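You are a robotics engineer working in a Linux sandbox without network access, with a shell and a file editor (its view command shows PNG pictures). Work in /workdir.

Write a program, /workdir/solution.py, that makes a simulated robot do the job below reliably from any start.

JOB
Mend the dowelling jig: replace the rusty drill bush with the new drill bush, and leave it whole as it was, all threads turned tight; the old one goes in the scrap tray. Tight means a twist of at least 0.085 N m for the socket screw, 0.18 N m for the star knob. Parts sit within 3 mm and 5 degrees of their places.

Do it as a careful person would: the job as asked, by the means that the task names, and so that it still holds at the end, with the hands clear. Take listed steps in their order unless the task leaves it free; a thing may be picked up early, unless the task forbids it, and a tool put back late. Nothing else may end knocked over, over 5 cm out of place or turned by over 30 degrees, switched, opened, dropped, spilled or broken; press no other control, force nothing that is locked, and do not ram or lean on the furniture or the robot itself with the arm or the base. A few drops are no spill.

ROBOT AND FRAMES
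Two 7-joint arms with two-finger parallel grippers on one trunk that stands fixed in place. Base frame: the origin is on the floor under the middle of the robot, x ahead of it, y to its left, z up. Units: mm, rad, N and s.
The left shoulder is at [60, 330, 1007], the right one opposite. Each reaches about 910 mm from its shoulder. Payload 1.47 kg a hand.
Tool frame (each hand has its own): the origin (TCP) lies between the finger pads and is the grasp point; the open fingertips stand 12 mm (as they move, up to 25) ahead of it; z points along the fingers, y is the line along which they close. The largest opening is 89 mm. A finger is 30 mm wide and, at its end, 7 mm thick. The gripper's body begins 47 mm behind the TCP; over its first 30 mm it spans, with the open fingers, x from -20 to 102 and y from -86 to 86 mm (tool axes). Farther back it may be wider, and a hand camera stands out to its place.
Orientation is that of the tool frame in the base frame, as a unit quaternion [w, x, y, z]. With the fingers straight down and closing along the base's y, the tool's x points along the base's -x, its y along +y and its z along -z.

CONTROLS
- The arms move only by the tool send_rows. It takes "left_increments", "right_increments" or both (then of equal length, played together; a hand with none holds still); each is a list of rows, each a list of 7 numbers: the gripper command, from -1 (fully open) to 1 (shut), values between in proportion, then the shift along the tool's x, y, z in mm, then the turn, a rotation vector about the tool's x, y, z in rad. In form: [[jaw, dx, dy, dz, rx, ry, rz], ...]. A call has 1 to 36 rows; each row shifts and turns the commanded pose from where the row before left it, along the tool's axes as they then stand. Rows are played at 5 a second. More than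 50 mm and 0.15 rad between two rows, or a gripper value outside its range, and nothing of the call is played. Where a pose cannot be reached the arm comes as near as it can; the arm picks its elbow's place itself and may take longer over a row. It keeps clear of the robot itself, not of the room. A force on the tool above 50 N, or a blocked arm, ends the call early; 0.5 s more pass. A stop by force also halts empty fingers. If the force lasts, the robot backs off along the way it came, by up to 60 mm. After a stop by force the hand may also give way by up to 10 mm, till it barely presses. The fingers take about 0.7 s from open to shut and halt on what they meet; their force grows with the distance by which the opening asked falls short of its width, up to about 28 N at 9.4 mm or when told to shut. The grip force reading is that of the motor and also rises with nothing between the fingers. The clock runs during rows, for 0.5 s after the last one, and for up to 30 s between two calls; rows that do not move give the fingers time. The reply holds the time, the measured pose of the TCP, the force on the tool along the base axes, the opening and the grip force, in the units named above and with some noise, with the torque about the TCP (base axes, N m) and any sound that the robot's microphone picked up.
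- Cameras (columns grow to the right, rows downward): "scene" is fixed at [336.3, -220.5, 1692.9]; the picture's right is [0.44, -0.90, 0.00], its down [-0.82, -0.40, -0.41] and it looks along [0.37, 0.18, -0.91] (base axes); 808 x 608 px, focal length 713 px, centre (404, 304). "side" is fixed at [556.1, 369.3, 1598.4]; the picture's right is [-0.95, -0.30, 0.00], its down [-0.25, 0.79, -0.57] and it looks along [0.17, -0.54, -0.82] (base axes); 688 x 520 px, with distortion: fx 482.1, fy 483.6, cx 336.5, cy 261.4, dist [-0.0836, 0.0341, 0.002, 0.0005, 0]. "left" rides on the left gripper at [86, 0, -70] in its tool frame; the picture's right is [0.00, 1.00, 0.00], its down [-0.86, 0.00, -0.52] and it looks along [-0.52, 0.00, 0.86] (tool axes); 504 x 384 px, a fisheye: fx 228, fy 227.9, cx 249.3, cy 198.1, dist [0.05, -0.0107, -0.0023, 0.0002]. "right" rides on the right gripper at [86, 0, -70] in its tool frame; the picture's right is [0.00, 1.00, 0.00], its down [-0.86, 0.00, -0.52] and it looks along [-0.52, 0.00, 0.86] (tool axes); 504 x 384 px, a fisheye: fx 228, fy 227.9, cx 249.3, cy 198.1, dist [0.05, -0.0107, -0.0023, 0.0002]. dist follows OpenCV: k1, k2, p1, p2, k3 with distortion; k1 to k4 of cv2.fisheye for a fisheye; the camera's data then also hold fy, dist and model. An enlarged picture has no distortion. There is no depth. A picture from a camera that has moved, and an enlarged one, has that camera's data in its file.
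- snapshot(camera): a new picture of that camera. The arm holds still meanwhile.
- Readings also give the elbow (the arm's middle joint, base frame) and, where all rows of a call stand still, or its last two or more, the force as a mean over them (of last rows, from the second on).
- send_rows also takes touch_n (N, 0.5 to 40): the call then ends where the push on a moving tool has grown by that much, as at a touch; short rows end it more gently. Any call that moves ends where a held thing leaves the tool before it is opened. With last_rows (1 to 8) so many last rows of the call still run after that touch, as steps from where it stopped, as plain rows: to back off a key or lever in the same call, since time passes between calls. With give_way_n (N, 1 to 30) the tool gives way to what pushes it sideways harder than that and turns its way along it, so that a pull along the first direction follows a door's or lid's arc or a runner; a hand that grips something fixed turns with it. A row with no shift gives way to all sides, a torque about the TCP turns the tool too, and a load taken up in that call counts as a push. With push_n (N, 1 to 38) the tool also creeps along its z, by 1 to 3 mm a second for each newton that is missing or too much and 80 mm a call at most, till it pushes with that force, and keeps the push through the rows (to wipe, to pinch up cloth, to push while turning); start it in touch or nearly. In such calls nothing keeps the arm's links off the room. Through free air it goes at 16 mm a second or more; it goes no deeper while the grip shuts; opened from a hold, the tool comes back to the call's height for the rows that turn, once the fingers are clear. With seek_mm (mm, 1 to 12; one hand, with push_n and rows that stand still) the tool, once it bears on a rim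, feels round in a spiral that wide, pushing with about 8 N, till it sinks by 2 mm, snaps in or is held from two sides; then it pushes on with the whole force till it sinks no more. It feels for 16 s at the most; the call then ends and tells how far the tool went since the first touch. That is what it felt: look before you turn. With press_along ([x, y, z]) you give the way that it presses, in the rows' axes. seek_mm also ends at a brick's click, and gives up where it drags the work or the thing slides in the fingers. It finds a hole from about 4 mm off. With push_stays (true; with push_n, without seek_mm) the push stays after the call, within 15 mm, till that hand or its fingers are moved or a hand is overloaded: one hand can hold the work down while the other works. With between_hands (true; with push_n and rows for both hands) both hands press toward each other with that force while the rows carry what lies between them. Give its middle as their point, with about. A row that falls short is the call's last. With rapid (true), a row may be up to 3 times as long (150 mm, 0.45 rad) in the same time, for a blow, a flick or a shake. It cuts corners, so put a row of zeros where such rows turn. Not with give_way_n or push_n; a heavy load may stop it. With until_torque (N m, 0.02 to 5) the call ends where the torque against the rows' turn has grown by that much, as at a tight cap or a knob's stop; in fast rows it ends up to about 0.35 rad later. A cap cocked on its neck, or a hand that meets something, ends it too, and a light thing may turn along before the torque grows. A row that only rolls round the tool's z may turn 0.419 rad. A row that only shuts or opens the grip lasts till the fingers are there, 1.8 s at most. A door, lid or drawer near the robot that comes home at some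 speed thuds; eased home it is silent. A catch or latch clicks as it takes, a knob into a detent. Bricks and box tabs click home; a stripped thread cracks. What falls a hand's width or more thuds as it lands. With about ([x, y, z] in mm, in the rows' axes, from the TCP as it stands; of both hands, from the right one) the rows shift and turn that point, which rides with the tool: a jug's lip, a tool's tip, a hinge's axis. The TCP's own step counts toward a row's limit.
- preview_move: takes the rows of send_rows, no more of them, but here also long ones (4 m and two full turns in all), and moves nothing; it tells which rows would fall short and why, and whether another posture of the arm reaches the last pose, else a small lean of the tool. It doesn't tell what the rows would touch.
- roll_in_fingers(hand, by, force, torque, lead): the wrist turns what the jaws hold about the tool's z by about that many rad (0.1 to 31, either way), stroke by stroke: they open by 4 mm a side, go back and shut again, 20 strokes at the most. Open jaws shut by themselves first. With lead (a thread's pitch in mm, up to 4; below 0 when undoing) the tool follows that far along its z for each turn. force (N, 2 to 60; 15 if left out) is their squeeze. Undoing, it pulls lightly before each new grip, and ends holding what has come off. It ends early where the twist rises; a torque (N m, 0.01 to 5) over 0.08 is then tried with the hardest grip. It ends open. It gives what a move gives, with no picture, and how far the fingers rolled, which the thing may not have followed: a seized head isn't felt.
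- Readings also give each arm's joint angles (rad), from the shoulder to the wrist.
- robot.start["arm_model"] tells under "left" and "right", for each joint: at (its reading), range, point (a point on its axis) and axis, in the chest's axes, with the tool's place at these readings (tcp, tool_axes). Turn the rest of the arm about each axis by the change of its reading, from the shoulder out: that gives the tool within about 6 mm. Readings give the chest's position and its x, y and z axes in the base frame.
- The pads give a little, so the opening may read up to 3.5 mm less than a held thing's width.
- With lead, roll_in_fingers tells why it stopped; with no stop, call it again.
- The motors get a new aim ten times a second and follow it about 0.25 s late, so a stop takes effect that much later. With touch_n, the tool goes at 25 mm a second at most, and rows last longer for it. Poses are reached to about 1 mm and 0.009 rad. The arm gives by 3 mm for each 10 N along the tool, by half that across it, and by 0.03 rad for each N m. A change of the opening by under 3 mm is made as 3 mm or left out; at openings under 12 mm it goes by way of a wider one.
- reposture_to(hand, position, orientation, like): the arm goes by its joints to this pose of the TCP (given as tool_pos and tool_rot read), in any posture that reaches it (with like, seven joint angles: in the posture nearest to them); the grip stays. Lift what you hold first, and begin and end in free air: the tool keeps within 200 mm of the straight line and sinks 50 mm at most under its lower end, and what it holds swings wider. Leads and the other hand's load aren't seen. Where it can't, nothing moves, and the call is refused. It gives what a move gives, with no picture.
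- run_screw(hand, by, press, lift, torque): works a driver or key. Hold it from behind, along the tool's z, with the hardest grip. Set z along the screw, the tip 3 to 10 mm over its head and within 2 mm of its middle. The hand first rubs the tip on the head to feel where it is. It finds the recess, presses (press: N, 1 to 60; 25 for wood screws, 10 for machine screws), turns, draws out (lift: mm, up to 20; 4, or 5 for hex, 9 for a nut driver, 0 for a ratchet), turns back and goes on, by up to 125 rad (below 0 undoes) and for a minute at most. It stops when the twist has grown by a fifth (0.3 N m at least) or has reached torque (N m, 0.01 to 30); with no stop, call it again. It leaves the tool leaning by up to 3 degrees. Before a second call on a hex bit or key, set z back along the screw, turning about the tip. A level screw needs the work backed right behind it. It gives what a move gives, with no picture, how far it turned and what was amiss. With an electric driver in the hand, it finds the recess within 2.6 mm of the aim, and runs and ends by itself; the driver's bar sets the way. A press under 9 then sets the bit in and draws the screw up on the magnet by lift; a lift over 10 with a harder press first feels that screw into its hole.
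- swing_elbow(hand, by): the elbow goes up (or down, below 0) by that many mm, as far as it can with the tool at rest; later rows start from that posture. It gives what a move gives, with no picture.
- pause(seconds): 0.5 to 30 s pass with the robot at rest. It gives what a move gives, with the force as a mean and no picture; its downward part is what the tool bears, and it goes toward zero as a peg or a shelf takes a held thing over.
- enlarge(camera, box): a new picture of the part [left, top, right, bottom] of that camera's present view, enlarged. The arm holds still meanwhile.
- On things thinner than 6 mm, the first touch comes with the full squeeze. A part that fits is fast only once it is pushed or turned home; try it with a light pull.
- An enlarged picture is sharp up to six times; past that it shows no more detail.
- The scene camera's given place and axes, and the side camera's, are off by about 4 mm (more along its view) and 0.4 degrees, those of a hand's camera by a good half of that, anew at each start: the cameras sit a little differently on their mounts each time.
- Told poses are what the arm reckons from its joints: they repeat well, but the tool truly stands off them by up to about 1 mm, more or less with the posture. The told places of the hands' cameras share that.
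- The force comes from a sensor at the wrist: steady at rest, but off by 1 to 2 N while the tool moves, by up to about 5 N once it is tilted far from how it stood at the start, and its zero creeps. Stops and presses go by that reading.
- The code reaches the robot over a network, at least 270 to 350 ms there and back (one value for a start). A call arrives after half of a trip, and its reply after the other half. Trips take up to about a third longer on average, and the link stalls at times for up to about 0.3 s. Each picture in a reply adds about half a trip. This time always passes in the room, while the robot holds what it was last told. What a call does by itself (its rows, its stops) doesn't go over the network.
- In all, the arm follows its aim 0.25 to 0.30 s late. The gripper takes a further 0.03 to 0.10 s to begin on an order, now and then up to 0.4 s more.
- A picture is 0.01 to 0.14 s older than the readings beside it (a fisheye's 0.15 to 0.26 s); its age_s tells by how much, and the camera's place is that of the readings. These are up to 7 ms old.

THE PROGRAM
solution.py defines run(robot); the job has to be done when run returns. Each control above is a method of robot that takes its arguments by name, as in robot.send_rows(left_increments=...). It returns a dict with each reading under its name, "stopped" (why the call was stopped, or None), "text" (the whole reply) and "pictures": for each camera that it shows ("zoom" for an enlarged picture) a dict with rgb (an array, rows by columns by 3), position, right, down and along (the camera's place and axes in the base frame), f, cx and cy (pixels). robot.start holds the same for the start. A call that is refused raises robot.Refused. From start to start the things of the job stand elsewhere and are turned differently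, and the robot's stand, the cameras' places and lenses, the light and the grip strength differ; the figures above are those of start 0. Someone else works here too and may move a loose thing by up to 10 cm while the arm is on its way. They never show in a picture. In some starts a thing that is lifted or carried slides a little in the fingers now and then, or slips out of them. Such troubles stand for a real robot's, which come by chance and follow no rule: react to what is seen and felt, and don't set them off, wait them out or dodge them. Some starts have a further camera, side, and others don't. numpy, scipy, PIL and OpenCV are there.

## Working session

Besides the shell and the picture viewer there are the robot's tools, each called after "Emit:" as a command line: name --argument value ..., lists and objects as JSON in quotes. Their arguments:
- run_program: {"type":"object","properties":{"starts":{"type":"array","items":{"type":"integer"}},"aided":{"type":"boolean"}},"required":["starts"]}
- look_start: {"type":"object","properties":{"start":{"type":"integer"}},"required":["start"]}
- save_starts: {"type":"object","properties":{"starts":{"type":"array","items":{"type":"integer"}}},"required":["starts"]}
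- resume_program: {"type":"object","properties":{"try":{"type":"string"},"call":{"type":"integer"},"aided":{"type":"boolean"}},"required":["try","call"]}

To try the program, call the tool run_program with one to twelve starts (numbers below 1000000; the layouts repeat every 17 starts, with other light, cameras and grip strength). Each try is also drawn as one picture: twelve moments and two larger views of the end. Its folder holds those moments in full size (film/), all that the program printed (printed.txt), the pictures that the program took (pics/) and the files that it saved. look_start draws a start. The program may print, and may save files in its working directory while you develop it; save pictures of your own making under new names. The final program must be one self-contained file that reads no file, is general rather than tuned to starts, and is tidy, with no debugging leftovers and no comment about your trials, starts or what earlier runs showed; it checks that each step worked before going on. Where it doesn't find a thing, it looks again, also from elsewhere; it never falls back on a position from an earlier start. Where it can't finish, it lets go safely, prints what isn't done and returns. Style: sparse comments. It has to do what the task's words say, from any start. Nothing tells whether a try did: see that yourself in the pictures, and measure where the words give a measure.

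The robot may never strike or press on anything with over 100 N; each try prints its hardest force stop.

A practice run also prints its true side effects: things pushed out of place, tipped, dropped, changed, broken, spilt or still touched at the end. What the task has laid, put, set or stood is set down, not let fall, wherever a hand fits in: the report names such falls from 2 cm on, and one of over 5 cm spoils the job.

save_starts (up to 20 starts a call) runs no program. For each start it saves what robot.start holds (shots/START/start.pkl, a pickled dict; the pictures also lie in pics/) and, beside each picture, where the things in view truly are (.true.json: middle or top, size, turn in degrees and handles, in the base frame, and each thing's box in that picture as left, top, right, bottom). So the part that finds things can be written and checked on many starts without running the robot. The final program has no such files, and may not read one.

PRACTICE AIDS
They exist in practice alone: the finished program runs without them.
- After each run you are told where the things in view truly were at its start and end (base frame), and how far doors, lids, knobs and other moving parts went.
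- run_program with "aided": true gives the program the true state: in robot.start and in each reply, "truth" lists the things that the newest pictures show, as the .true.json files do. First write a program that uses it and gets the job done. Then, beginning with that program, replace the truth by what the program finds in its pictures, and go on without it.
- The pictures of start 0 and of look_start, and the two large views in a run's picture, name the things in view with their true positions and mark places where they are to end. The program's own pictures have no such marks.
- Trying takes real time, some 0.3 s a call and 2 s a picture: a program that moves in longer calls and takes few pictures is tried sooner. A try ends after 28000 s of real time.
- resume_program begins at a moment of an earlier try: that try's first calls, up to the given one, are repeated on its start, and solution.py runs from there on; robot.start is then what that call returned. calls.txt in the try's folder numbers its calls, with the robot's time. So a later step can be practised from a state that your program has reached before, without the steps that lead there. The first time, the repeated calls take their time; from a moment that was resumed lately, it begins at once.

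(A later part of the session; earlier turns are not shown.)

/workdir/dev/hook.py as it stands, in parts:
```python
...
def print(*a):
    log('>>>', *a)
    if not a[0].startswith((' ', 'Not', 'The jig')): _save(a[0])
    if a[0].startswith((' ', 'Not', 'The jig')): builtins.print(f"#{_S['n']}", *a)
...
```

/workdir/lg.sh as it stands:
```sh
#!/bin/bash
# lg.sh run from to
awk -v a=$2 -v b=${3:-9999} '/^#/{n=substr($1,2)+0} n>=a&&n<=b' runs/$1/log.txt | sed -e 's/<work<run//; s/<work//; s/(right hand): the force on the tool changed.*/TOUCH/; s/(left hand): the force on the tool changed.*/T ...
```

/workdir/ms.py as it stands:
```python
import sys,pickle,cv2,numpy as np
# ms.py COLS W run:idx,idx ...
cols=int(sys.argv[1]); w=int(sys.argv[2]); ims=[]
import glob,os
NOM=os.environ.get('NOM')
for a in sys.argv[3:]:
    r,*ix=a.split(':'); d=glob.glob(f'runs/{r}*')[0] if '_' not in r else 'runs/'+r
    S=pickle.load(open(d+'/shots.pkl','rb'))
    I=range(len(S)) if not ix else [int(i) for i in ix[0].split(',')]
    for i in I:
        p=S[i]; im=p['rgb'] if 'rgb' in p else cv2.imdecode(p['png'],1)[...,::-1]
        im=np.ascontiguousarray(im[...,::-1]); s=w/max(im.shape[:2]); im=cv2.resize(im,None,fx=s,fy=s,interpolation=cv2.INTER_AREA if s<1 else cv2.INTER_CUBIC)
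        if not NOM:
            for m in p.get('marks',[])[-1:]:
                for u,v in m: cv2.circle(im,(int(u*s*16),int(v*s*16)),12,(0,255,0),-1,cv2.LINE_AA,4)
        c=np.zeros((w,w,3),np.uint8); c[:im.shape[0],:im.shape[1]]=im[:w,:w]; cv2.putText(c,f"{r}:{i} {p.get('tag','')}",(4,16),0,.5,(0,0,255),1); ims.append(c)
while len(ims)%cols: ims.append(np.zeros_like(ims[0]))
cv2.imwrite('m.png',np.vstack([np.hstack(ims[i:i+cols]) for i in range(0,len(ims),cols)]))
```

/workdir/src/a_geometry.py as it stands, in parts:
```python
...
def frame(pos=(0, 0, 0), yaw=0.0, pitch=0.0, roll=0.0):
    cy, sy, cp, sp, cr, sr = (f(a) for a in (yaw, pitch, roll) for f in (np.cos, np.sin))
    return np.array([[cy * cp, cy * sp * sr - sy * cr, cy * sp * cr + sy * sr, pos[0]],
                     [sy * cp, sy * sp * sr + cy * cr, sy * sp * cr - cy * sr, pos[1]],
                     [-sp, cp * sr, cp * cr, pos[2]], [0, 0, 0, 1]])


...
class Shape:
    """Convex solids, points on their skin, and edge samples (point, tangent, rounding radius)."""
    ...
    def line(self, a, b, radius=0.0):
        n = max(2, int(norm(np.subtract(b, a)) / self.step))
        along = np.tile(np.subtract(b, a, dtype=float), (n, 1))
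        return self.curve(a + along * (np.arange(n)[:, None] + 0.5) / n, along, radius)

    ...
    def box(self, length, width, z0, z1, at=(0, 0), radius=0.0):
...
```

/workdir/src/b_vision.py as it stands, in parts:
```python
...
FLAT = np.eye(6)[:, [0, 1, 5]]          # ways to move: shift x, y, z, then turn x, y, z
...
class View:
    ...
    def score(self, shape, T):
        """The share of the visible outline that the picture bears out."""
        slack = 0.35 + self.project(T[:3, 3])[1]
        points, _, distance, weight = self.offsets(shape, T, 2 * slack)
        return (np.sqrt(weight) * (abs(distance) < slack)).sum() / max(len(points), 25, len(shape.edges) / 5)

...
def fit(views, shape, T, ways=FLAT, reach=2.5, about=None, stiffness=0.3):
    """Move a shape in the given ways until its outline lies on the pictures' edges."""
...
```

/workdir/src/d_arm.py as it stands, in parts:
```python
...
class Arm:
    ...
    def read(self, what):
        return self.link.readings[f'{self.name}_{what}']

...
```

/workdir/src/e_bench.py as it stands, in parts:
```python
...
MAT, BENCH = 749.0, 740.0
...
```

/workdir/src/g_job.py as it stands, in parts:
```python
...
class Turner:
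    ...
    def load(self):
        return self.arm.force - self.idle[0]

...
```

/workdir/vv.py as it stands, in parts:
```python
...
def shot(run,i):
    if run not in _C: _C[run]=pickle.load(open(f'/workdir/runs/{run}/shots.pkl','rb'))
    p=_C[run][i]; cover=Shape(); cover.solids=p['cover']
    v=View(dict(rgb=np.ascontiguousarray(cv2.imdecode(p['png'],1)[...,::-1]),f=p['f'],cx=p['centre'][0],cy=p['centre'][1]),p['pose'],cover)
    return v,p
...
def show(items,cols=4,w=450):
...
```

```bash
cd /workdir && W=200 ./lg.sh 024_start13 203 290 | cut -c1-190
```

```text
#203 enlarge right [165, 89, 341, 264] refine<approach<take
 refine[28] keeper plate True 0.91 moved [-0.52 0.46 0. ] c[679.2 -95.9 792.5] yaw -93.4 tilt 5.7 | err [-0.8 0.1 0.5] ty -93.0 tilt 7
#204 570s r move<approach<take<lift_off x2 p[683.2 -95.8 832.5] tilt5.7 r -1.16 w64.4 F[ 0. 0.2 -1. ] Tz0.02 
 settled [ 0.04 -0.3 0.25] 
#205 573s r feel<approach<take<lift_off x7 {'touch_n': 4.0} p[681.1 -95.6 807.4] tilt5.7 r -1.17 w64.4 F[ 0.2 -0.3 0.1] Tz0.03 
#206 575s r shut<take<lift_off x1 p[681.2 -95.7 807.5] tilt5.7 r -1.17 w52.1 F[ 0.2 0. -0.8] Tz0.02 
#207 576s r move<lift_off x1 p[678.9 -96. 808. ] tilt0.3 r -1.15 w52.1 F[ 0.5 -0.2 -0.6] Tz0.04 
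#208 579s r draw_out<lift_off x10 {'touch_n': 6} p[678.4 -96.1 844.9] tilt0.3 r -1.15 w52.1 F[-0.2 -0.6 -3. ] Tz0.03 
#209 585s r travel<go<put<lift_off x10 {'touch_n': 8} p[597.9 -48.6 790.7] tilt0.4 r -1.04 w52.1 F[ 0.3 -0.5 -1.9] Tz0.02 
#210 586s r feel<put<lift_off x13 {'touch_n': 3} p[598.1 -48.5 790.7] tilt0.4 r -1.04 w0.0 F[ 0.7 -0.3 -0.5] Tz0.01 row 1 (right hand): the held thing left the tool; the commanded pose is no
>>> the keeper plate left the fingers
#211 587s r release<recover<make_safe x1 p[597.9 -48.7 790.4] tilt0.4 r -1.04 w5.9 F[ 0.2 -0.3 -1.2] Tz0.01 
#212 589s r move<recover<make_safe x5 p[598.2 -48.6 830.4] tilt0.4 r -1.04 w5.9 F[ 0.3 0.2 -0.6] Tz0.01 
#213 595s r travel<park<leave<search x23 p[ 579.7 -539.9 979.3] tilt0.1 r 0.00 w5.9 F[ 0.2 -0.5 -1.2] Tz0.0 
#214 enlarge scene [0, 0, 808, 608] locate_board<follow_board<search
#215 enlarge scene [262, 285, 524, 548] search<find<find
 scan[30] keeper plate 0.84 c[594.3 -48.5 758.5] yaw -92.8 tilt 0.0 | err [0.3 0.5 0.5] ty -93.0 tilt 0 17.0s
 scan[30] keeper plate 0.49 c[676.7 -98.9 788.5] yaw -93.6 tilt 0.0 | err [ 82.7 -49.9 30.5] ty -93.0 tilt 0 17.0s
 scan[30] keeper plate 0.38 c[ 574.1 -108.2 758.5] yaw 89.3 tilt 0.0 | err [-19.9 -59.2 0.5] ty -93.0 tilt 0 17.0s
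#216 621s r travel<go<confirm<search x19 p[594.2 -48.3 898.8] tilt0.0 r 0.00 w88.4 F[ 0. 0. -0.5] Tz0.03 
#217 enlarge right [161, 66, 337, 242] confirm<search<find
 match[31] keeper plate 0.85 moved 0.5 c[593.9 -48.8 758.5] yaw -92.8 tilt 0.0 | err [-0.1 0.2 0.5] ty -93.0 tilt 0
 plan keeper plate right w52 at [594. -49. 773.] slope 0 roll -1.04 -> [594. -49. 773.] slope 0 roll -1.04 0.0s
>>> tell the rusty bush
#218 624s r travel<go<pick_rusty x3 p[ 623.3 -118.7 889.4] tilt0.2 r -0.00 w88.4 F[-0.1 -0.2 -1. ] Tz0.01 
#219 enlarge right [142, 0, 355, 213] measure<see<pick_rusty
 match[32] jig 0.91 moved 0.2 c[678.6 -96.3 782.5] yaw -93.6 tilt 0.0 | err [-0.4 -0.3 0.5] ty -93.0 tilt 0
#220 enlarge right [146, 1, 351, 206] pick_rusty
>>> scrap the rusty bush
 plan rusty bush right w14 at [667. -98. 811.] slope 10 roll -0.67 -> [ 789. -299. 805.] slope 10 roll 0.05 3.4s
#221 632s r travel<go<approach<take x8 p[667. -97.3 868.6] tilt9.9 r -0.66 w59.7 F[-0.3 -0.4 -0.5] Tz0.01 
#222 enlarge right [155, 83, 351, 279] measure<see<approach
 match[34] jig 0.86 moved 0.1 c[678.5 -96.1 782.5] yaw -93.6 tilt 0.0 | err [-0.5 -0.1 0.5] ty -93.0 tilt 0
#223 enlarge right [225, 176, 277, 229] refine<approach<take
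 refine[35] rusty bush True 0.90 moved [-0.09 -0.24 0. ] c[668.4 -95.7 779. ] yaw -93.6 tilt 0.0 | err [-0.6 0.3 0. ] ty -93.0 tilt 0
#224 634s r move<approach<take<scrap x3 p[ 665.2 -102.1 828.1] tilt10.2 r -0.67 w20.5 F[ 0.1 -0.2 -0.7] Tz0.02 
#225 636s r settle<approach<take<scrap x1 p[ 664.4 -100.8 828.1] tilt10.2 r -0.67 w20.5 F[ 0.1 -0.1 -0.7] Tz0.02 
 settled [ 0.46 -0.28 0.31] 
#226 638s r feel<approach<take<scrap x5 {'touch_n': 4.0} p[666.6 -98.3 811. ] tilt9.8 r -0.67 w20.5 F[ 0.2 -0.2 -0.8] Tz0.02 
#227 639s r shut<take<scrap x1 p[666.7 -98.3 811.2] tilt9.8 r -0.67 w13.5 F[ 0.1 -0.4 -0.6] Tz0.01 
#228 641s r draw_out<scrap x7 {'touch_n': 6} p[667. -98.3 835.7] tilt9.9 r -0.67 w13.5 F[-0.1 -0.2 -1.4] Tz0.02 
#229 654s r travel<go<scrap x14 {'touch_n': 8} p[ 788.4 -300.3 828.2] tilt9.8 r 0.04 w13.5 F[-0.1 -0.2 -1.2] Tz0.03 
#230 enlarge right [154, 109, 346, 302] measure<see<scrap
 match[36] scrap tray 0.63 moved 4.2 c[ 789.6 -302.2 760. ] yaw 0.3 tilt 0.0 | err [-0.4 -2.2 -0. ] ty -90.0 tilt 0
#231 656s r travel<go<put<scrap x1 {'touch_n': 8} p[ 787.4 -302. 813.3] tilt9.8 r 0.03 w13.5 F[ 0.1 0.3 -1. ] Tz0.01 
#232 658s r feel<put<scrap x8 {'touch_n': 3} p[ 787.2 -302. 805.3] tilt9.8 r 0.03 w13.5 F[ 0.1 0.2 -0.3] Tz0.03 row 7 TOUCH
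#233 660s r release<let_go<put<scrap x1 p[ 787.1 -302. 805.2] tilt9.8 r 0.03 w20.8 F[ 0. 0.1 -0.6] Tz0.03 
#234 661s r move<withdraw<let_go<put x2 p[ 782.7 -302.1 830.5] tilt10.0 r 0.03 w20.8 F[ 0.2 -0.1 -0.8] Tz0.02 
#235 enlarge right [219, 182, 283, 246] measure<see<scrap
 match[37] rusty bush 0.93 moved 0.4 c[ 789.9 -301.8 773. ] yaw -151.1 tilt 0.0 | err [-1.1 0.2 0. ] ty -149.0 tilt 0
>>> fit the new bush
 plan new bush right w14 at [597. 101. 807.] slope 0 roll -0.02 -> [669. -95. 817.] slope 0 roll 0.17 2.2s
 plan new bush right w14 at [597. 101. 807.] slope 0 roll -0.02 -> [669. -95. 817.] slope 0 roll 0.17 2.3s
#236 671s r travel<go<approach<take x20 p[595.4 100.7 868.3] tilt0.2 r -0.02 w59.7 F[ 0.3 -0.4 -0.8] Tz0.03 
#237 enlarge right [221, 150, 281, 211] measure<see<approach
 match[38] new bush 0.86 moved 1.7 c[597.9 99.8 769. ] yaw -20.8 tilt 0.0 | err [-0.1 -1.2 0. ] ty -174.0 tilt 0
#238 674s r move<approach<take<bring x3 p[598.8 100.2 818.4] tilt0.2 r -0.01 w21.4 F[ 0.1 -0.1 -0.7] Tz0.03 
#239 675s r settle<approach<take<bring x1 p[598.1 99.9 817.6] tilt0.1 r -0.01 w21.4 F[-0.1 -0.2 -0.8] Tz0.03 
 settled [-0.16 -0.08 0.4 ] 
#240 676s r feel<approach<take<bring x3 {'touch_n': 4.0} p[597.6 99.3 807. ] tilt0.4 r -0.01 w21.4 F[ 0.3 -0.4 -0.9] Tz0.02 
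#241 677s r shut<take<bring<install x1 p[597.6 99.3 807.1] tilt0.3 r -0.01 w13.5 F[ 0.3 -0.5 -0.9] Tz0.02 
#242 679s r travel<go<aim<insert x10 {'touch_n': 8} p[600.2 89.3 814.9] tilt0.4 r -0.00 w0.0 F[ 0.1 -0.2 -1. ] Tz0.02 row 3 (right hand): the held thing left the tool; the commanded pose is 
>>> the new bush left the fingers
#243 681s r release<recover<make_safe x1 p[600.1 89.3 814.8] tilt0.4 r -0.00 w5.9 F[ 0. -0.1 -1.1] Tz0.02 
#244 682s r move<recover<make_safe x5 p[600.1 90.1 854.5] tilt0.4 r -0.00 w5.9 F[-0.3 -0.2 -0.7] Tz0.02 
#245 689s r travel<park<leave<search x26 p[ 579.1 -540.8 979.6] tilt0.3 r -0.00 w5.9 F[ 0.2 -0.1 -1.1] Tz0.03 
#246 enlarge scene [0, 0, 808, 608] locate_board<follow_board<search
#247 enlarge scene [171, 240, 432, 501] search<find<find
 scan[40] new bush 0.84 c[598.9 100.6 769. ] yaw 2.0 tilt 0.0 | err [0.9 0.6 0. ] ty -177.0 tilt 0 61.2s
 scan[40] new bush 0.50 c[571.8 17.7 759.3] yaw -94.6 tilt 95.2 | err [-26.2 -82.3 -9.7] ty -177.0 tilt 0 61.2s
 scan[40] new bush 0.42 c[529.7 -49.1 749.9] yaw 88.4 tilt 81.4 | err [-141.3 14.9 -29.1] ty -91.0 tilt 0 61.2s
#248 729s r travel<go<confirm<search x24 p[599.6 100.5 896.6] tilt0.2 r 0.00 w88.8 F[ 0. -0.1 -0.6] Tz0.01 
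#249 enlarge right [215, 135, 283, 203] confirm<search<find
 match[41] new bush 0.86 moved 1.2 c[597.9 100. 769. ] yaw 0.2 tilt 0.0 | err [-0.1 0. 0. ] ty -177.0 tilt 0
 match[41] new bush 0.86 moved 1.2 c[597.9 100. 769. ] yaw 0.2 tilt 0.0 | err [-0.1 0. 0. ] ty -177.0 tilt 0
 match[41] new bush 0.43 moved 13.1 c[592.9 106.9 758.9] yaw 20.4 tilt 81.4 | err [ -5.1 6.9 -10.1] ty -177.0 tilt 0
 match[41] new bush 0.42 moved 10.3 c[590.1 106.4 758.9] yaw 35.0 tilt 81.4 | err [ -7.9 6.4 -10.1] ty -177.0 tilt 0
 match[41] new bush 0.44 moved 15.1 c[588.3 95. 758.9] yaw 110.7 tilt 81.4 | err [ -9.7 -5. -10.1] ty -177.0 tilt 0
 match[41] new bush 0.47 moved 12.9 c[589.3 93.5 758.9] yaw 125.0 tilt 81.4 | err [ -8.7 -6.5 -10.1] ty -177.0 tilt 0
 match[41] new bush 0.34 moved 14.1 c[600.5 88. 758.9] yaw -155.6 tilt 81.4 | err [ 2.5 -12. -10.1] ty -177.0 tilt 0
 match[41] new bush 0.42 moved 10.2 c[602.7 91.5 758.9] yaw -135.5 tilt 81.4 | err [ 4.7 -8.5 -10.1] ty -177.0 tilt 0
 match[41] new bush 0.40 moved 18.8 c[601.3 89.9 758.9] yaw -111.8 tilt 81.4 | err [ 3.3 -10.1 -10.1] ty -177.0 tilt 0
 match[41] new bush 0.36 moved 4.7 c[601.8 103.4 758.9] yaw -50.2 tilt 81.4 | err [ 3.8 3.4 -10.1] ty -177.0 tilt 0
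 match[41] new bush 0.30 moved 13.2 c[601.1 90. 759.3] yaw 23.5 tilt 95.2 | err [ 3.1 -10. -9.7] ty -177.0 tilt 0
 match[41] new bush 0.36 moved 11.7 c[588. 104.5 759.3] yaw 47.2 tilt 95.2 | err [-10. 4.5 -9.7] ty -177.0 tilt 0
 match[41] new bush 0.35 moved 11.4 c[601.2 98.3 759.3] yaw 116.6 tilt 95.2 | err [ 3.2 -1.7 -9.7] ty -177.0 tilt 0
 match[41] new bush 0.41 moved 3.4 c[600.6 100.3 759.3] yaw 123.8 tilt 95.2 | err [ 2.6 0.3 -9.7] ty -177.0 tilt 0
 match[41] new bush 0.40 moved 13.0 c[599.7 88.2 759.3] yaw -161.2 tilt 95.2 | err [ 1.7 -11.8 -9.7] ty -177.0 tilt 0
 match[41] new bush 0.41 moved 16.1 c[599.6 88.9 759.3] yaw -150.6 tilt 95.2 | err [ 1.6 -11.1 -9.7] ty -177.0 tilt 0
 match[41] new bush 0.43 moved 12.8 c[587.8 94.4 759.3] yaw -66.6 tilt 95.2 | err [-10.2 -5.6 -9.7] ty -177.0 tilt 0
 match[41] new bush 0.45 moved 13.2 c[588. 93.7 759.3] yaw -57.2 tilt 95.2 | err [-10. -6.3 -9.7] ty -177.0 tilt 0
 match[41] new bush 0.73 moved 1.2 c[597.9 100. 769. ] yaw 21.4 tilt 180.0 | err [-0.1 0. 0. ] ty -177.0 tilt 0
 plan new bush right w14 at [598. 100. 807.] slope 0 roll 0.06 -> [669. -95. 817.] slope 0 roll 0.08 2.2s
 plan new bush right w14 at [598. 100. 807.] slope 0 roll 0.06 -> [669. -95. 817.] slope 0 roll 0.08 2.1s
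#250 738s r travel<go<approach<take x2 p[597.9 99.6 869.2] tilt0.2 r 0.06 w59.7 F[-0.3 0.2 -0.6] Tz0.03 
#251 enlarge right [220, 152, 280, 211] measure<see<approach
 match[42] new bush 0.84 moved 0.2 c[597.9 100.2 769. ] yaw -1.8 tilt 0.0 | err [-0.1 0.2 0. ] ty -177.0 tilt 0
#252 740s r move<approach<take<bring x3 p[598.1 100.7 818.2] tilt0.3 r 0.10 w21.4 F[ 0. 0.2 -0.5] Tz0.03 
 settled [-0.24 -0.47 -0.2 ] 
#253 742s r feel<approach<take<bring x3 {'touch_n': 4.0} p[597.7 99.7 806.4] tilt0.1 r 0.10 w21.4 F[ 0. 0.2 -0.7] Tz0.04 
#254 743s r shut<take<bring<install x1 p[597.7 99.8 806.7] tilt0.1 r 0.10 w13.5 F[-0.1 0.4 -0.5] Tz0.03 
#255 753s r travel<go<aim<insert x10 {'touch_n': 8} p[ 643.8 -102.6 851.5] tilt0.3 r 0.08 w13.5 F[ 0.1 0.2 -1. ] Tz0.02 
#256 enlarge right [134, 22, 379, 266] measure<see<aim
 match[43] jig 0.89 moved 0.2 c[678.6 -96.3 782.5] yaw -93.6 tilt 0.0 | err [-0.4 -0.3 0.5] ty -93.0 tilt 0
#257 enlarge right [214, 192, 289, 267] inspect<aim<insert
 inspect[44] new bush 0.87 off [ 0.65 -0.09 56.87] moved [ 0.26 -0.02 -0.83] turn [-0.1 -0.4 -1.4] c[ 644.7 -102.5 814.6] yaw -17.0 tilt 0.3 | err [-0.3 -0.5 0.6] ty 166.0 tilt 0 
#258 757s r travel<aim<insert<seat x1 {'touch_n': 8} p[667.9 -95.6 848.2] tilt0.2 r 0.11 w13.5 F[ 0. -0.1 -0.8] Tz0.02 
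 settled [-0.02 -0.23 0. ] 
#259 759s r feel<aim<insert<seat x4 {'touch_n': 4.0} p[668.3 -96.6 839.1] tilt0.8 r 0.11 w13.5 F[-0.1 0.1 -1.2] Tz0.03 
#260 enlarge right [226, 184, 276, 234] settle<insert<seat<install
 settled [-0.2 0.03 -0.37] steady
#261 762s r insert<seat<install x11 {'touch_n': 8} p[668.7 -96.3 816.4] tilt0.8 r 0.11 w13.5 F[-0.2 0.4 4.5] Tz0.04 
#262 764s r release<let_go<seat<install x1 p[668.6 -96.3 816.3] tilt0.8 r 0.11 w21.4 F[ 0.1 0.3 -0.4] Tz0.03 
#263 766s r move<withdraw<let_go<seat x2 p[667.3 -96.5 832.4] tilt0.5 r 0.11 w21.4 F[-0.4 0. -0.7] Tz0.04 
#264 768s r travel<go<check_seated<install x7 p[ 610.2 -111.2 888.9] tilt0.5 r 0.10 w88.8 F[ 0. 0. -0.8] Tz0.02 
#265 enlarge right [148, 0, 364, 215] measure<see<check_seated
 match[45] jig 0.88 moved 0.3 c[678.6 -96.6 782.5] yaw -93.6 tilt 0.0 | err [-0.4 -0.6 0.5] ty -93.0 tilt 0
#266 enlarge right [227, 81, 277, 131] refine<check_seated<install
 refine[46] new bush True 0.92 moved [ 0.24 -0.28 0. ] c[668.8 -96.2 779. ] yaw -93.6 tilt 0.0 | err [-0.2 -0.2 0. ] ty 164.0 tilt 0
>>> fit the keeper plate
 plan keeper plate right w52 at [594. -49. 773.] slope 0 roll -1.04 -> [679. -97. 807.] slope 0 roll -1.15 0.0s
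 plan keeper plate right w52 at [594. -49. 773.] slope 0 roll -1.04 -> [679. -97. 807.] slope 0 roll -1.15 0.0s
#267 772s r travel<go<approach<take x10 p[594.1 -49.3 869.3] tilt0.1 r -1.03 w63.7 F[ 0.5 -0.1 -0.8] Tz0.02 
#268 enlarge right [167, 83, 331, 247] measure<see<approach
 match[47] keeper plate 0.84 moved 0.2 c[593.7 -49. 758.5] yaw -92.9 tilt 0.0 | err [-0.3 0. 0.5] ty -93.0 tilt 0
#269 775s r move<approach<take<bring x4 p[594.5 -48.7 804.7] tilt0.1 r -1.04 w63.7 F[ 0.3 -0.1 -0.3] Tz0.02 
 settled [-0.83 -0.26 -0.7 ] 
#270 778s r feel<approach<take<bring x8 {'touch_n': 4.0} p[593.1 -49.2 773.3] tilt0.1 r -1.04 w63.7 F[ 0. 0.4 -0.4] Tz0.03 
#271 779s r shut<take<bring<install x1 p[593.8 -49. 774.1] tilt0.6 r -1.04 w52.1 F[ 0.3 -0.6 1. ] Tz0.11 
#272 788s r travel<go<aim<insert x10 {'touch_n': 8} p[ 673.8 -165.7 856.1] tilt0.4 r -1.25 w52.1 F[ 0. 0.2 -2.1] Tz0.01 
#273 enlarge right [135, 0, 370, 234] measure<see<aim
 match[48] jig 0.87 moved 0.5 c[679.1 -96.6 782.5] yaw -93.5 tilt 0.0 | err [ 0.1 -0.6 0.5] ty -93.0 tilt 0
#274 enlarge right [139, 103, 363, 326] inspect<aim<insert
 inspect[49] keeper plate 0.87 off [-0.71 -0.21 25.59] moved [-0.49 -0.21 0.49] turn [-0.1 0.1 0.2] c[ 673.3 -166.2 840. ] yaw -93.6 tilt 0.1 | err [-0.7 -1.2 -0. ] ty -93.0 tilt 0 
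#275 794s r travel<aim<insert<seat x3 {'touch_n': 8} p[679.9 -96.1 849.7] tilt0.4 r -1.15 w52.1 F[-0.1 -0.1 -2.3] Tz0.02 
 settled [-0.51 0.03 -0. ] 
#276 796s r feel<aim<insert<seat x2 {'touch_n': 4.0} p[679.5 -96.5 844.5] tilt0.4 r -1.15 w52.1 F[-0.3 0.4 -2.3] Tz0.02 
#277 enlarge right [226, 217, 276, 268] settle<insert<seat<install
 settled [-0.05 0.37 0.51] steady
#278 800s r insert<seat<install x16 {'touch_n': 8} p[679.7 -95.8 808. ] tilt0.3 r -1.15 w52.1 F[0.4 0.2 2.3] Tz0.05 
#279 802s r release<let_go<seat<install x1 p[679.6 -95.8 808.1] tilt0.5 r -1.15 w63.7 F[ 0.1 0.1 -0.7] Tz0.03 
#280 803s r move<withdraw<let_go<seat x3 p[679.1 -96. 836.2] tilt0.5 r -1.15 w63.7 F[ 0. 0.3 -0.6] Tz0.02 
#281 806s r travel<go<check_seated<install x6 p[ 675.1 -157.3 889.3] tilt0.4 r -1.16 w88.4 F[ 0.3 0.4 -0.6] Tz0.03 
#282 enlarge right [137, 0, 340, 203] measure<see<check_seated
 match[50] jig 0.88 moved 0.9 c[679.5 -95.8 782.5] yaw -93.6 tilt 0.0 | err [0.5 0.2 0.5] ty -93.0 tilt 0
#283 enlarge right [140, 1, 338, 199] refine<check_seated<install
 refine[51] keeper plate True 0.92 moved [-0.78 0.01 -0. ] c[679.7 -95.9 792.5] yaw -93.6 tilt 5.7 | err [-0.3 0.1 0.5] ty -93.0 tilt 3
>>> run the screws down
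#284 809s r travel<go<check_seated<install x3 p[675.2 -97.4 889.2] tilt0.4 r -1.15 w88.4 F[ 0.3 0. -0.9] Tz0.02 
#285 enlarge right [168, 75, 345, 252] measure<see<check_seated
 match[52] jig 0.81 moved 0.6 c[679.1 -96.3 782.5] yaw -93.5 tilt 0.0 | err [ 0.1 -0.3 0.5] ty -93.0 tilt 0
#286 enlarge right [217, 86, 267, 137] refine<check_seated<install
 refine[53] socket screw True 0.94 moved [-0.12 -0.1 0. ] c[672.5 -38.9 791. ] yaw -93.5 tilt 0.0 | err [-0.5 0.1 -0. ] ty -126.0 tilt 0
 plan socket screw right w10 at [673. -32. 824.] slope 0 roll -1.06 -> [673. -32. 824.] slope 0 roll -1.06 0.1s
#287 812s r travel<go<approach<thread x3 p[673. -32.7 869.2] tilt0.2 r -1.06 w59.7 F[ 0.1 0. -0.4] Tz0.02 
#288 enlarge right [186, 153, 341, 308] measure<see<approach
 match[54] jig 0.78 moved 0.3 c[679.2 -96.6 782.5] yaw -93.5 tilt 0.0 | err [ 0.2 -0.6 0.5] ty -93.0 tilt 0
#289 enlarge right [226, 178, 276, 228] refine<approach<thread
 refine[55] socket screw True 0.95 moved [-0.32 0.02 0. ] c[672.4 -39. 791. ] yaw -93.5 tilt 0.0 | err [-0.6 -0. -0. ] ty -126.0 tilt 0
#290 815s r move<approach<thread<start_screws x2 p[673.2 -32.6 832.3] tilt0.4 r -1.05 w15.5 F[ 0.3 0.4 -0.6] Tz0.02 
 settled [-0.44 0.04 0.7 ] 
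```

```bash
cd /workdir && grep -h "scrap tray" runs/02[34]*/log.txt | grep match | cut -c1-140; python3 ms.py 2 700 024_start13:36 024_start2:$(grep -m1 "match.*scrap tray" runs/024_start2/log.txt | sed 's/.*match\[\([0-9]*\)\].*/\1/')
```

```text
     match[33] scrap tray 0.64 moved 7.1 c[ 791.1 -403.1  760. ] yaw 0.6 tilt 0.0 | err [ 1.1 -3.1 -0. ] true yaw -90.0 tilt 0
     match[36] scrap tray 0.63 moved 4.2 c[ 789.6 -302.2  760. ] yaw 0.3 tilt 0.0 | err [-0.4 -2.2 -0. ] true yaw -90.0 tilt 0
     match[31] scrap tray 0.78 moved 2.2 c[ 791.  -348.7  760. ] yaw -0.4 tilt 0.0 | err [ 1.   1.3 -0. ] true yaw -90.0 tilt 0
     match[32] scrap tray 0.67 moved 2.9 c[ 790.4 -447.4  760. ] yaw -0.0 tilt 0.0 | err [ 0.4  2.6 -0. ] true yaw -90.0 tilt 0
     match[31] scrap tray 0.56 moved 1.5 c[ 789.5 -448.8  760. ] yaw 0.1 tilt 0.0 | err [-0.5  1.2 -0. ] true yaw -90.0 tilt 0
     match[32] scrap tray 0.60 moved 1.3 c[ 789.7 -449.   760. ] yaw -0.7 tilt 0.0 | err [-0.3  1.  -0. ] true yaw -90.0 tilt 0
     match[33] scrap tray 0.62 moved 4.5 c[ 789.9 -354.4  760. ] yaw -0.2 tilt 0.0 | err [-0.1 -4.4 -0. ] true yaw -90.0 tilt 0
```

View /workdir/m.png

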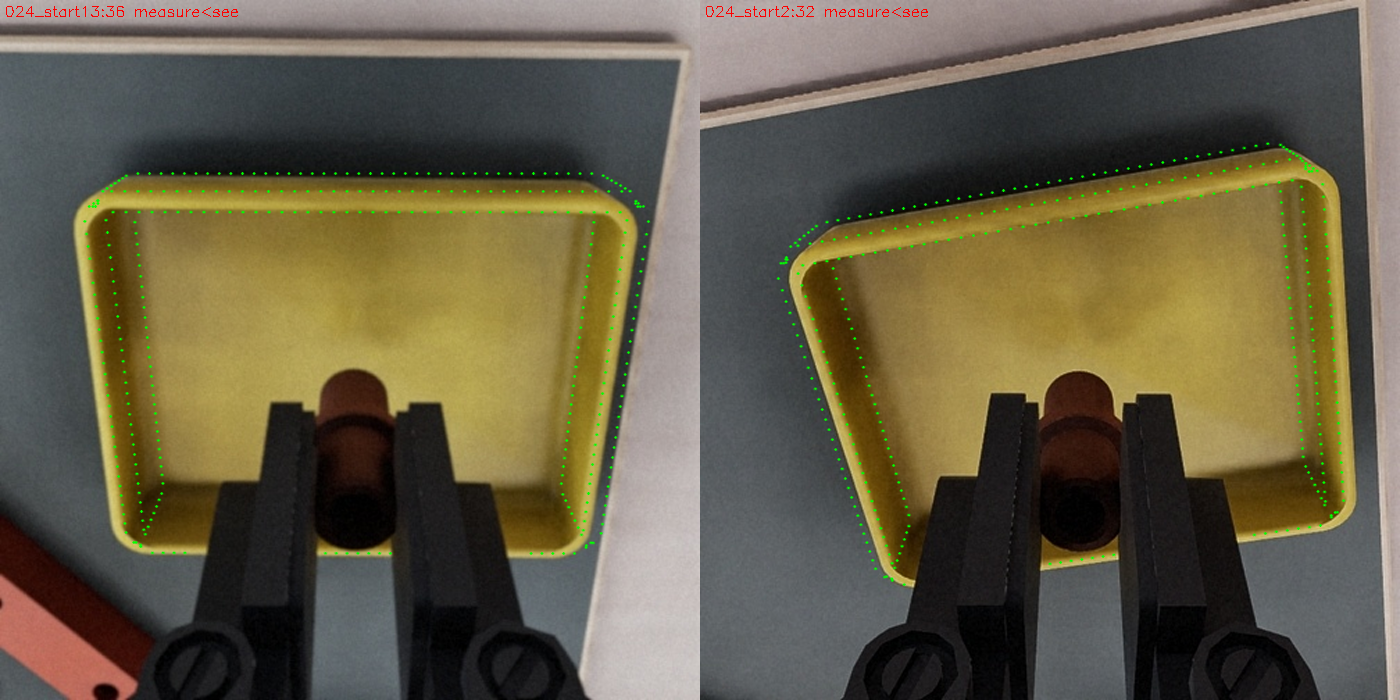

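```bash
cd /workdir && cat vv.py | head -40; python3 - <<'E'
import json,glob
for f in glob.glob('shots/0/*.true.json')[:1]+glob.glob('shots/0/pics/*.true.json')[:1]:
    d=json.load(open(f)); 
    for t in (d if isinstance(d,list) else d.get('things',d)): print(t)
E
```

```text
import pickle,glob,sys,time
src=''.join(open(f).read() for f in sorted(glob.glob('/workdir/src/[a-g]_*.py')))
exec(compile(src,'src','exec'))
np.set_printoptions(precision=2, suppress=True, linewidth=200)
_C={}
def shot(run,i):
    if run not in _C: _C[run]=pickle.load(open(f'/workdir/runs/{run}/shots.pkl','rb'))
    p=_C[run][i]; cover=Shape(); cover.solids=p['cover']
    v=View(dict(rgb=np.ascontiguousarray(cv2.imdecode(p['png'],1)[...,::-1]),f=p['f'],cx=p['centre'][0],cy=p['centre'][1]),p['pose'],cover)
    return v,p
def item(p,k=-1):
    name,T,edges,skin,solids=p['items'][k]; s=Shape(); s.edges,s.skin,s.solids=edges,skin,solids
    return name,T,s
class R0:
    class Refused(Exception): pass
    def __init__(s,n): s.start=pickle.load(open(f'/workdir/shots/{n}/start.pkl','rb'))
def job(n,board):
    J=Job(R0(n)); J.board.pose=frame((*board,MAT))
    for part,at in J.fittings.items(): part.pose=J.board.pose@frame(at)
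    J.body.pose=J.new.pose=J.board.pose; J.body.lost=J.new.lost=True
    return J
def show(items,cols=4,w=450):
    ims=[]
    for v,shape,T,txt in items:
        im=np.ascontiguousarray(v.rgb[...,::-1]); s=w/max(im.shape[:2]); im=cv2.resize(im,None,fx=s,fy=s,interpolation=cv2.INTER_AREA if s<1 else cv2.INTER_CUBIC)
        if shape is not None:
            slack=0.35+v.project(T[:3,3])[1]
            pts,_,d,wt=v.offsets(shape,T,2*slack)
            for (u,vv),dd,ww in zip(v.project(pts)[0],d,wt):
                g=np.sqrt(ww)*(abs(dd)<slack); cv2.circle(im,(int((u+.5)*s*16),int((vv+.5)*s*16)),18,(0,int(255*g),int(255*(1-g))),-1,cv2.LINE_AA,4)
        c=np.zeros((w,w,3),np.uint8); c[:im.shape[0],:im.shape[1]]=im[:w,:w]; cv2.putText(c,txt,(4,16),0,.5,(0,0,255),1); ims.append(c)
    while len(ims)%cols: ims.append(np.zeros_like(ims[0]))
    cv2.imwrite('/workdir/m.png',np.vstack([np.hstack(ims[i:i+cols]) for i in range(0,len(ims),cols)]))
{'name': 'dowelling jig body', 'centre': [637.0, -106.0, 782.0], 'size': [144.0, 56.0, 67.0], 'yaw': -43.0, 'tilt': 0, 'foot_top_z': [749.0, 816.0], 'box': [342, 274, 405, 338]}
{'name': 'drill bush', 'centre': [607.0, -91.0, 779.0], 'size': [20.0, 19.0, 40.0], 'yaw': -43.0, 'tilt': 0, 'foot_top_z': [759.0, 799.0], 'box': [382, 299, 390, 306]}
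{'name': 'drill bush', 'centre': [662.0, 167.0, 769.0], 'size': [20.0, 19.0, 40.0], 'yaw': -64.0, 'tilt': 0, 'foot_top_z': [749.0, 789.0], 'box': [309, 421, 321, 437]}
{'name': 'drill bush', 'centre': [654.0, -135.0, 779.0], 'size': [20.0, 19.0, 40.0], 'yaw': -43.0, 'tilt': 0, 'foot_top_z': [759.0, 799.0], 'box': [365, 274, 373, 280]}
{'name': 'keeper plate', 'centre': [637.0, -106.0, 792.0], 'size': [136.0, 52.0, 19.0], 'yaw': -43.0, 'tilt': 0, 'foot_top_z': [783.0, 802.0], 'box': [343, 262, 404, 329]}
{'name': 'stop bar', 'centre': [649.0, -93.0, 801.0], 'size': [100.0, 18.0, 16.0], 'yaw': -43.0, 'tilt': 0, 'foot_top_z': [793.0, 809.0], 'box': [349, 271, 384, 319]}
{'name': 'socket screw', 'centre': [589.0, -74.0, 786.0], 'size': [10.0, 10.0, 26.0], 'yaw': -43.0, 'tilt': 0, 'foot_top_z': [773.0, 799.0], 'box': [391, 310, 396, 316]}
{'name': 'socket screw', 'centre': [672.0, -152.0, 786.0], 'size': [10.0, 10.0, 26.0], 'yaw': -43.0, 'tilt': 0, 'foot_top_z': [773.0, 799.0], 'box': [360, 266, 365, 271]}
{'name': 'star knob', 'centre': [649.0, -93.0, 820.0], 'size': [32.0, 28.0, 22.0], 'yaw': -43.0, 'tilt': 0, 'foot_top_z': [809.0, 831.0], 'box': [357, 280, 375, 296]}
{'name': 'rusty drill bush', 'centre': [630.0, -113.0, 779.0], 'size': [20.0, 19.0, 40.0], 'yaw': -43.0, 'tilt': 0, 'foot_top_z': [759.0, 799.0], 'box': [374, 286, 381, 294]}
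{'name': 'scrap tray', 'top': [790.0, -350.0, 753.0], 'size': [100.0, 76.0], 'yaw': -90.0}
{'name': 'tee handle hex key', 'centre': [633.0, -349.0, 810.0], 'size': [76.0, 20.0, 112.0], 'yaw': -90.0, 'tilt': 2, 'foot_top_z': [753.0, 867.0], 'box': [398, 167, 417, 203]}
{'name': 'jig repair job board', 'centre': [705.0, -100.0, 767.0], 'size': [640.0, 310.0, 54.0], 'yaw': -90.0, 'tilt': 0, 'foot_top_z': [740.0, 794.0], 'box': [199, 173, 443, 485]}
```

```bash
cd /workdir && cat > t11.py <<'E'
exec(open('vv.py').read())
from scipy.optimize import minimize
SH=[('024_start10',33),('024_start13',36),('024_start15',31),('024_start2',32),('024_start5',None),('024_start6',None),('024_start8',33)]
V=[]
for r,_ in SH:
    S=pickle.load(open(f'runs/{r}/shots.pkl','rb'))
    for i,p in enumerate(S):
        if p['items'] and p['items'][-1][0]=='scrap tray':
            v,p=shot(r,i); t=[t for t in p['truth'] if t['name']=='scrap tray'][0]
            V.append((v,frame((*t['top'][:2],MAT)))); break
def mk(a,b,h,t,r=1.5):
    shape = Shape().box(2*a, 2*b, 0, 4)
    shape.edges = shape.edges[:0]
    for side in (-1, 1):
        shape.box(t, 2*b-8, 0, h, (side * a, 0), r).box(2*a-8, t, 0, h, (0, side * b), r)
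    return shape
def ev(*p):
    s=mk(*p); return np.mean([v.score(s,fit([v],s,T,FLAT,2.5)) for v,T in V])
best=[40.5,50.5,22,4]
for it in range(2):
  for k,rg in enumerate((np.arange(37,43,.5),np.arange(48,54,.5),np.arange(17,25,1.),[3.2,3.6,4,4.5,5])):
    sc=[ev(*(best[:k]+[x]+best[k+1:])) for x in rg]; best[k]=rg[int(np.argmax(sc))]; print(k,best,np.round(sc,2))
s=mk(*best); it=[]
for v,T in V:
    F=fit([v],s,T,FLAT,2.5); print(v.score(s,F),(F-T)[:3,3]); it.append((v,s,F,''))
show(it,3,500)
E
python3 t11.py
```

```text
0 [np.float64(39.5), 50.5, 22, 4] [0.63 0.64 0.61 0.63 0.66 0.68 0.68 0.67 0.67 0.65 0.67 0.65]
1 [np.float64(39.5), np.float64(50.5), 22, 4] [0.57 0.61 0.61 0.64 0.63 0.68 0.68 0.61 0.65 0.59 0.62 0.63]
2 [np.float64(39.5), np.float64(50.5), np.float64(19.0), 4] [0.72 0.71 0.72 0.66 0.64 0.68 0.66 0.56]
3 [np.float64(39.5), np.float64(50.5), np.float64(19.0), 3.2] [0.73 0.71 0.72 0.6  0.63]
0 [np.float64(41.0), np.float64(50.5), np.float64(19.0), 3.2] [0.54 0.54 0.56 0.69 0.72 0.73 0.7  0.72 0.74 0.63 0.67 0.66]
1 [np.float64(41.0), np.float64(53.5), np.float64(19.0), 3.2] [0.67 0.67 0.68 0.7  0.68 0.74 0.71 0.72 0.77 0.79 0.67 0.82]
2 [np.float64(41.0), np.float64(53.5), np.float64(19.0), 3.2] [0.62 0.66 0.82 0.79 0.71 0.79 0.82 0.73]
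3 [np.float64(41.0), np.float64(53.5), np.float64(19.0), 3.2] [0.82 0.72 0.65 0.6  0.61]
0.8486214166247094 [-0.05 -0.38  0.  ]
0.7545408692210651 [ 0.16 -1.28  0.  ]
0.8618954761378714 [1.36 1.17 0.  ]
0.7547176435483315 [-0.87 -1.09  0.  ]
0.8595597420329946 [-1.02 -0.26  0.  ]
0.8677157956967685 [-0.76 -1.46  0.  ]
```

View /workdir/m.png

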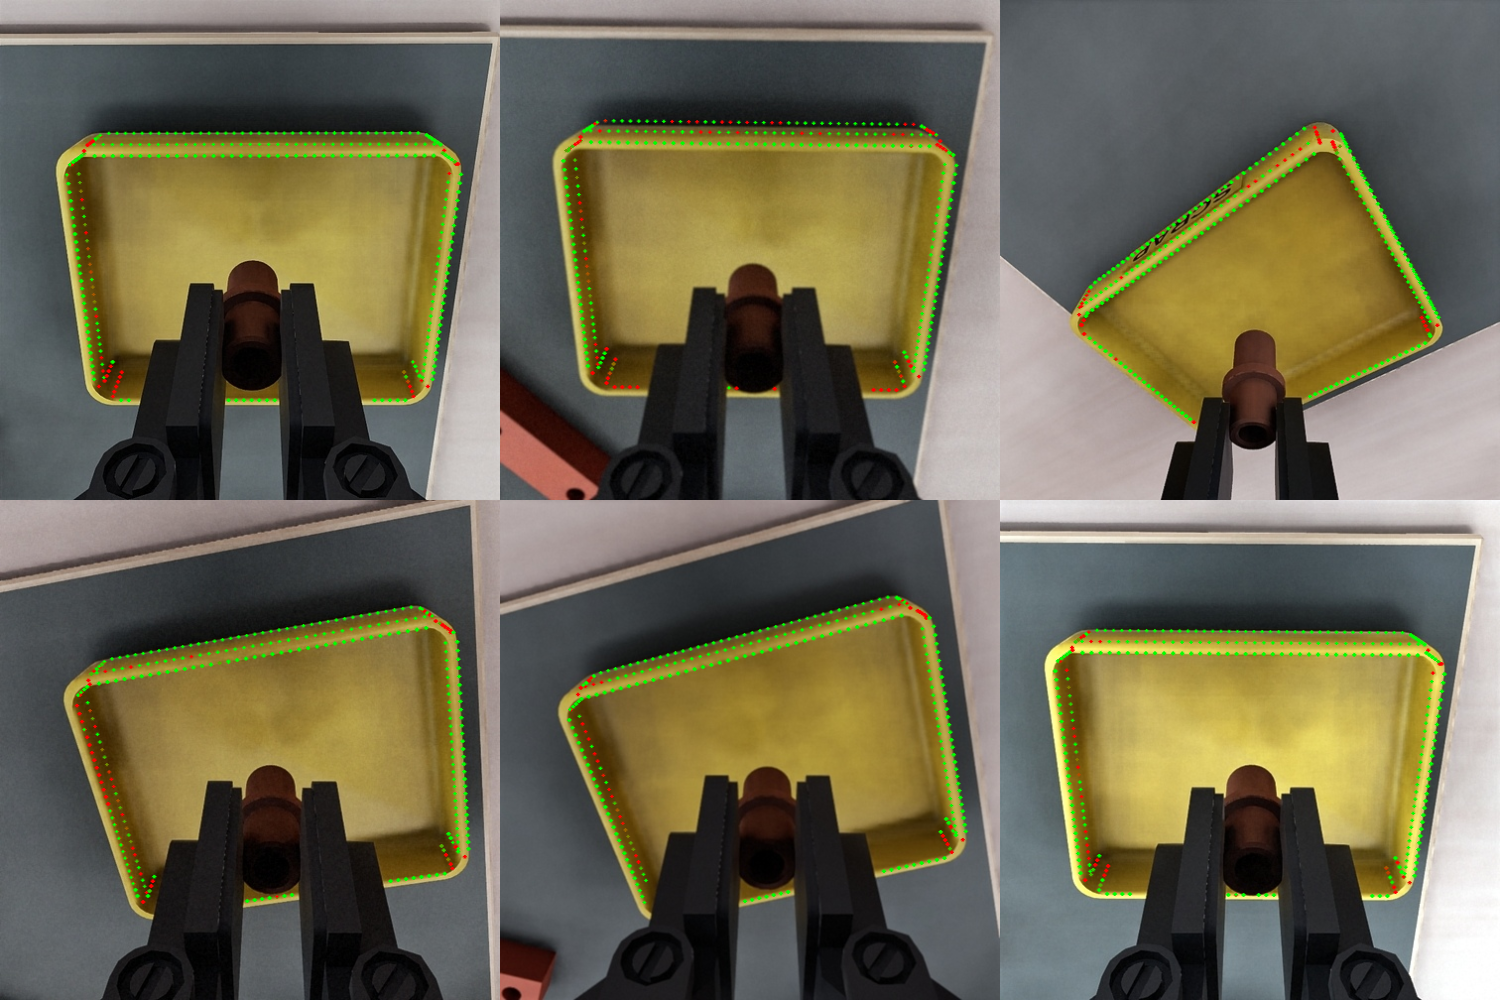

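```bash
cd /workdir && cat > t12.py <<'E'
exec(open('t11.py').read().split('def mk')[0])
def mk(a,b,h,r,foot=None):
    shape = Shape().box(2*a, 2*b, 0, 4)
    for side in (-1, 1):
        shape.box(3, 2*b, 0, h, (side * a, 0)).box(2*a, 3, 0, h, (0, side * b))
    shape.edges = shape.edges[:0]
    for side in (-1, 1):
        shape.line((side*a,-b+8,h),(side*a,b-8,h),r).line((-a+8,side*b,h),(a-8,side*b,h),r)
        if foot: shape.line((side*(a+foot),-b+8,0),(side*(a+foot),b-8,0)).line((-a+8,side*(b+foot),0),(a-8,side*(b+foot),0))
    return shape
def ev(*p):
    s=mk(*p); return np.mean([v.score(s,fit([v],s,T,FLAT,1.2)) for v,T in V])
R=[]
for h in (16,18,19,20,21,22,24):
  for d in (0.5,1.5,2.5,3.5,4.5):
    R.append((ev(38+d,50+d,h,1.8),h,d))
R.sort(reverse=True); print(R[:8])
_,h,d=R[0]
for r in (1.3,1.5,1.75,2,2.3): print(r,ev(38+d,50+d,h,r))
for f in (1.6,2,2.5): print('foot',f,ev(38+d,50+d,h,1.8,f))
s=mk(38+d,50+d,h,1.8,1.8); it=[]
for v,T in V:
    F=fit([v],s,T,FLAT,2.5); print(v.score(s,F),(F-T)[:3,3]); it.append((v,s,F,''))
show(it,3,500)
E
python3 t12.py
```

```text
[(np.float64(0.7477758385319823), 19, 2.5), (np.float64(0.7321678152817607), 19, 1.5), (np.float64(0.7164560470583705), 16, 2.5), (np.float64(0.6960317993665059), 18, 2.5), (np.float64(0.6939983751682987), 18, 1.5), (np.float64(0.6903766309594221), 16, 1.5), (np.float64(0.6873079739973487), 16, 4.5), (np.float64(0.6708084280943515), 22, 2.5)]
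1.3 0.7718217119100012
1.5 0.7225879809854625
1.75 0.7485834816714275
2 0.6826233344416378
2.3 0.6727105027781776
foot 1.6 0.7812780638095386
foot 2 0.617140076207337
foot 2.5 0.6693422637279468
0.6954214211788735 [ 0.87 -0.28  0.  ]
0.8119302441437188 [-0.7  -1.17  0.  ]
0.8878967582383385 [ 0.57 -1.11  0.  ]
0.7377279498718861 [-0.21 -0.28  0.  ]
0.7812042440816135 [-0.41 -0.48  0.  ]
0.8178039339653848 [-0.07 -1.44  0.  ]
```

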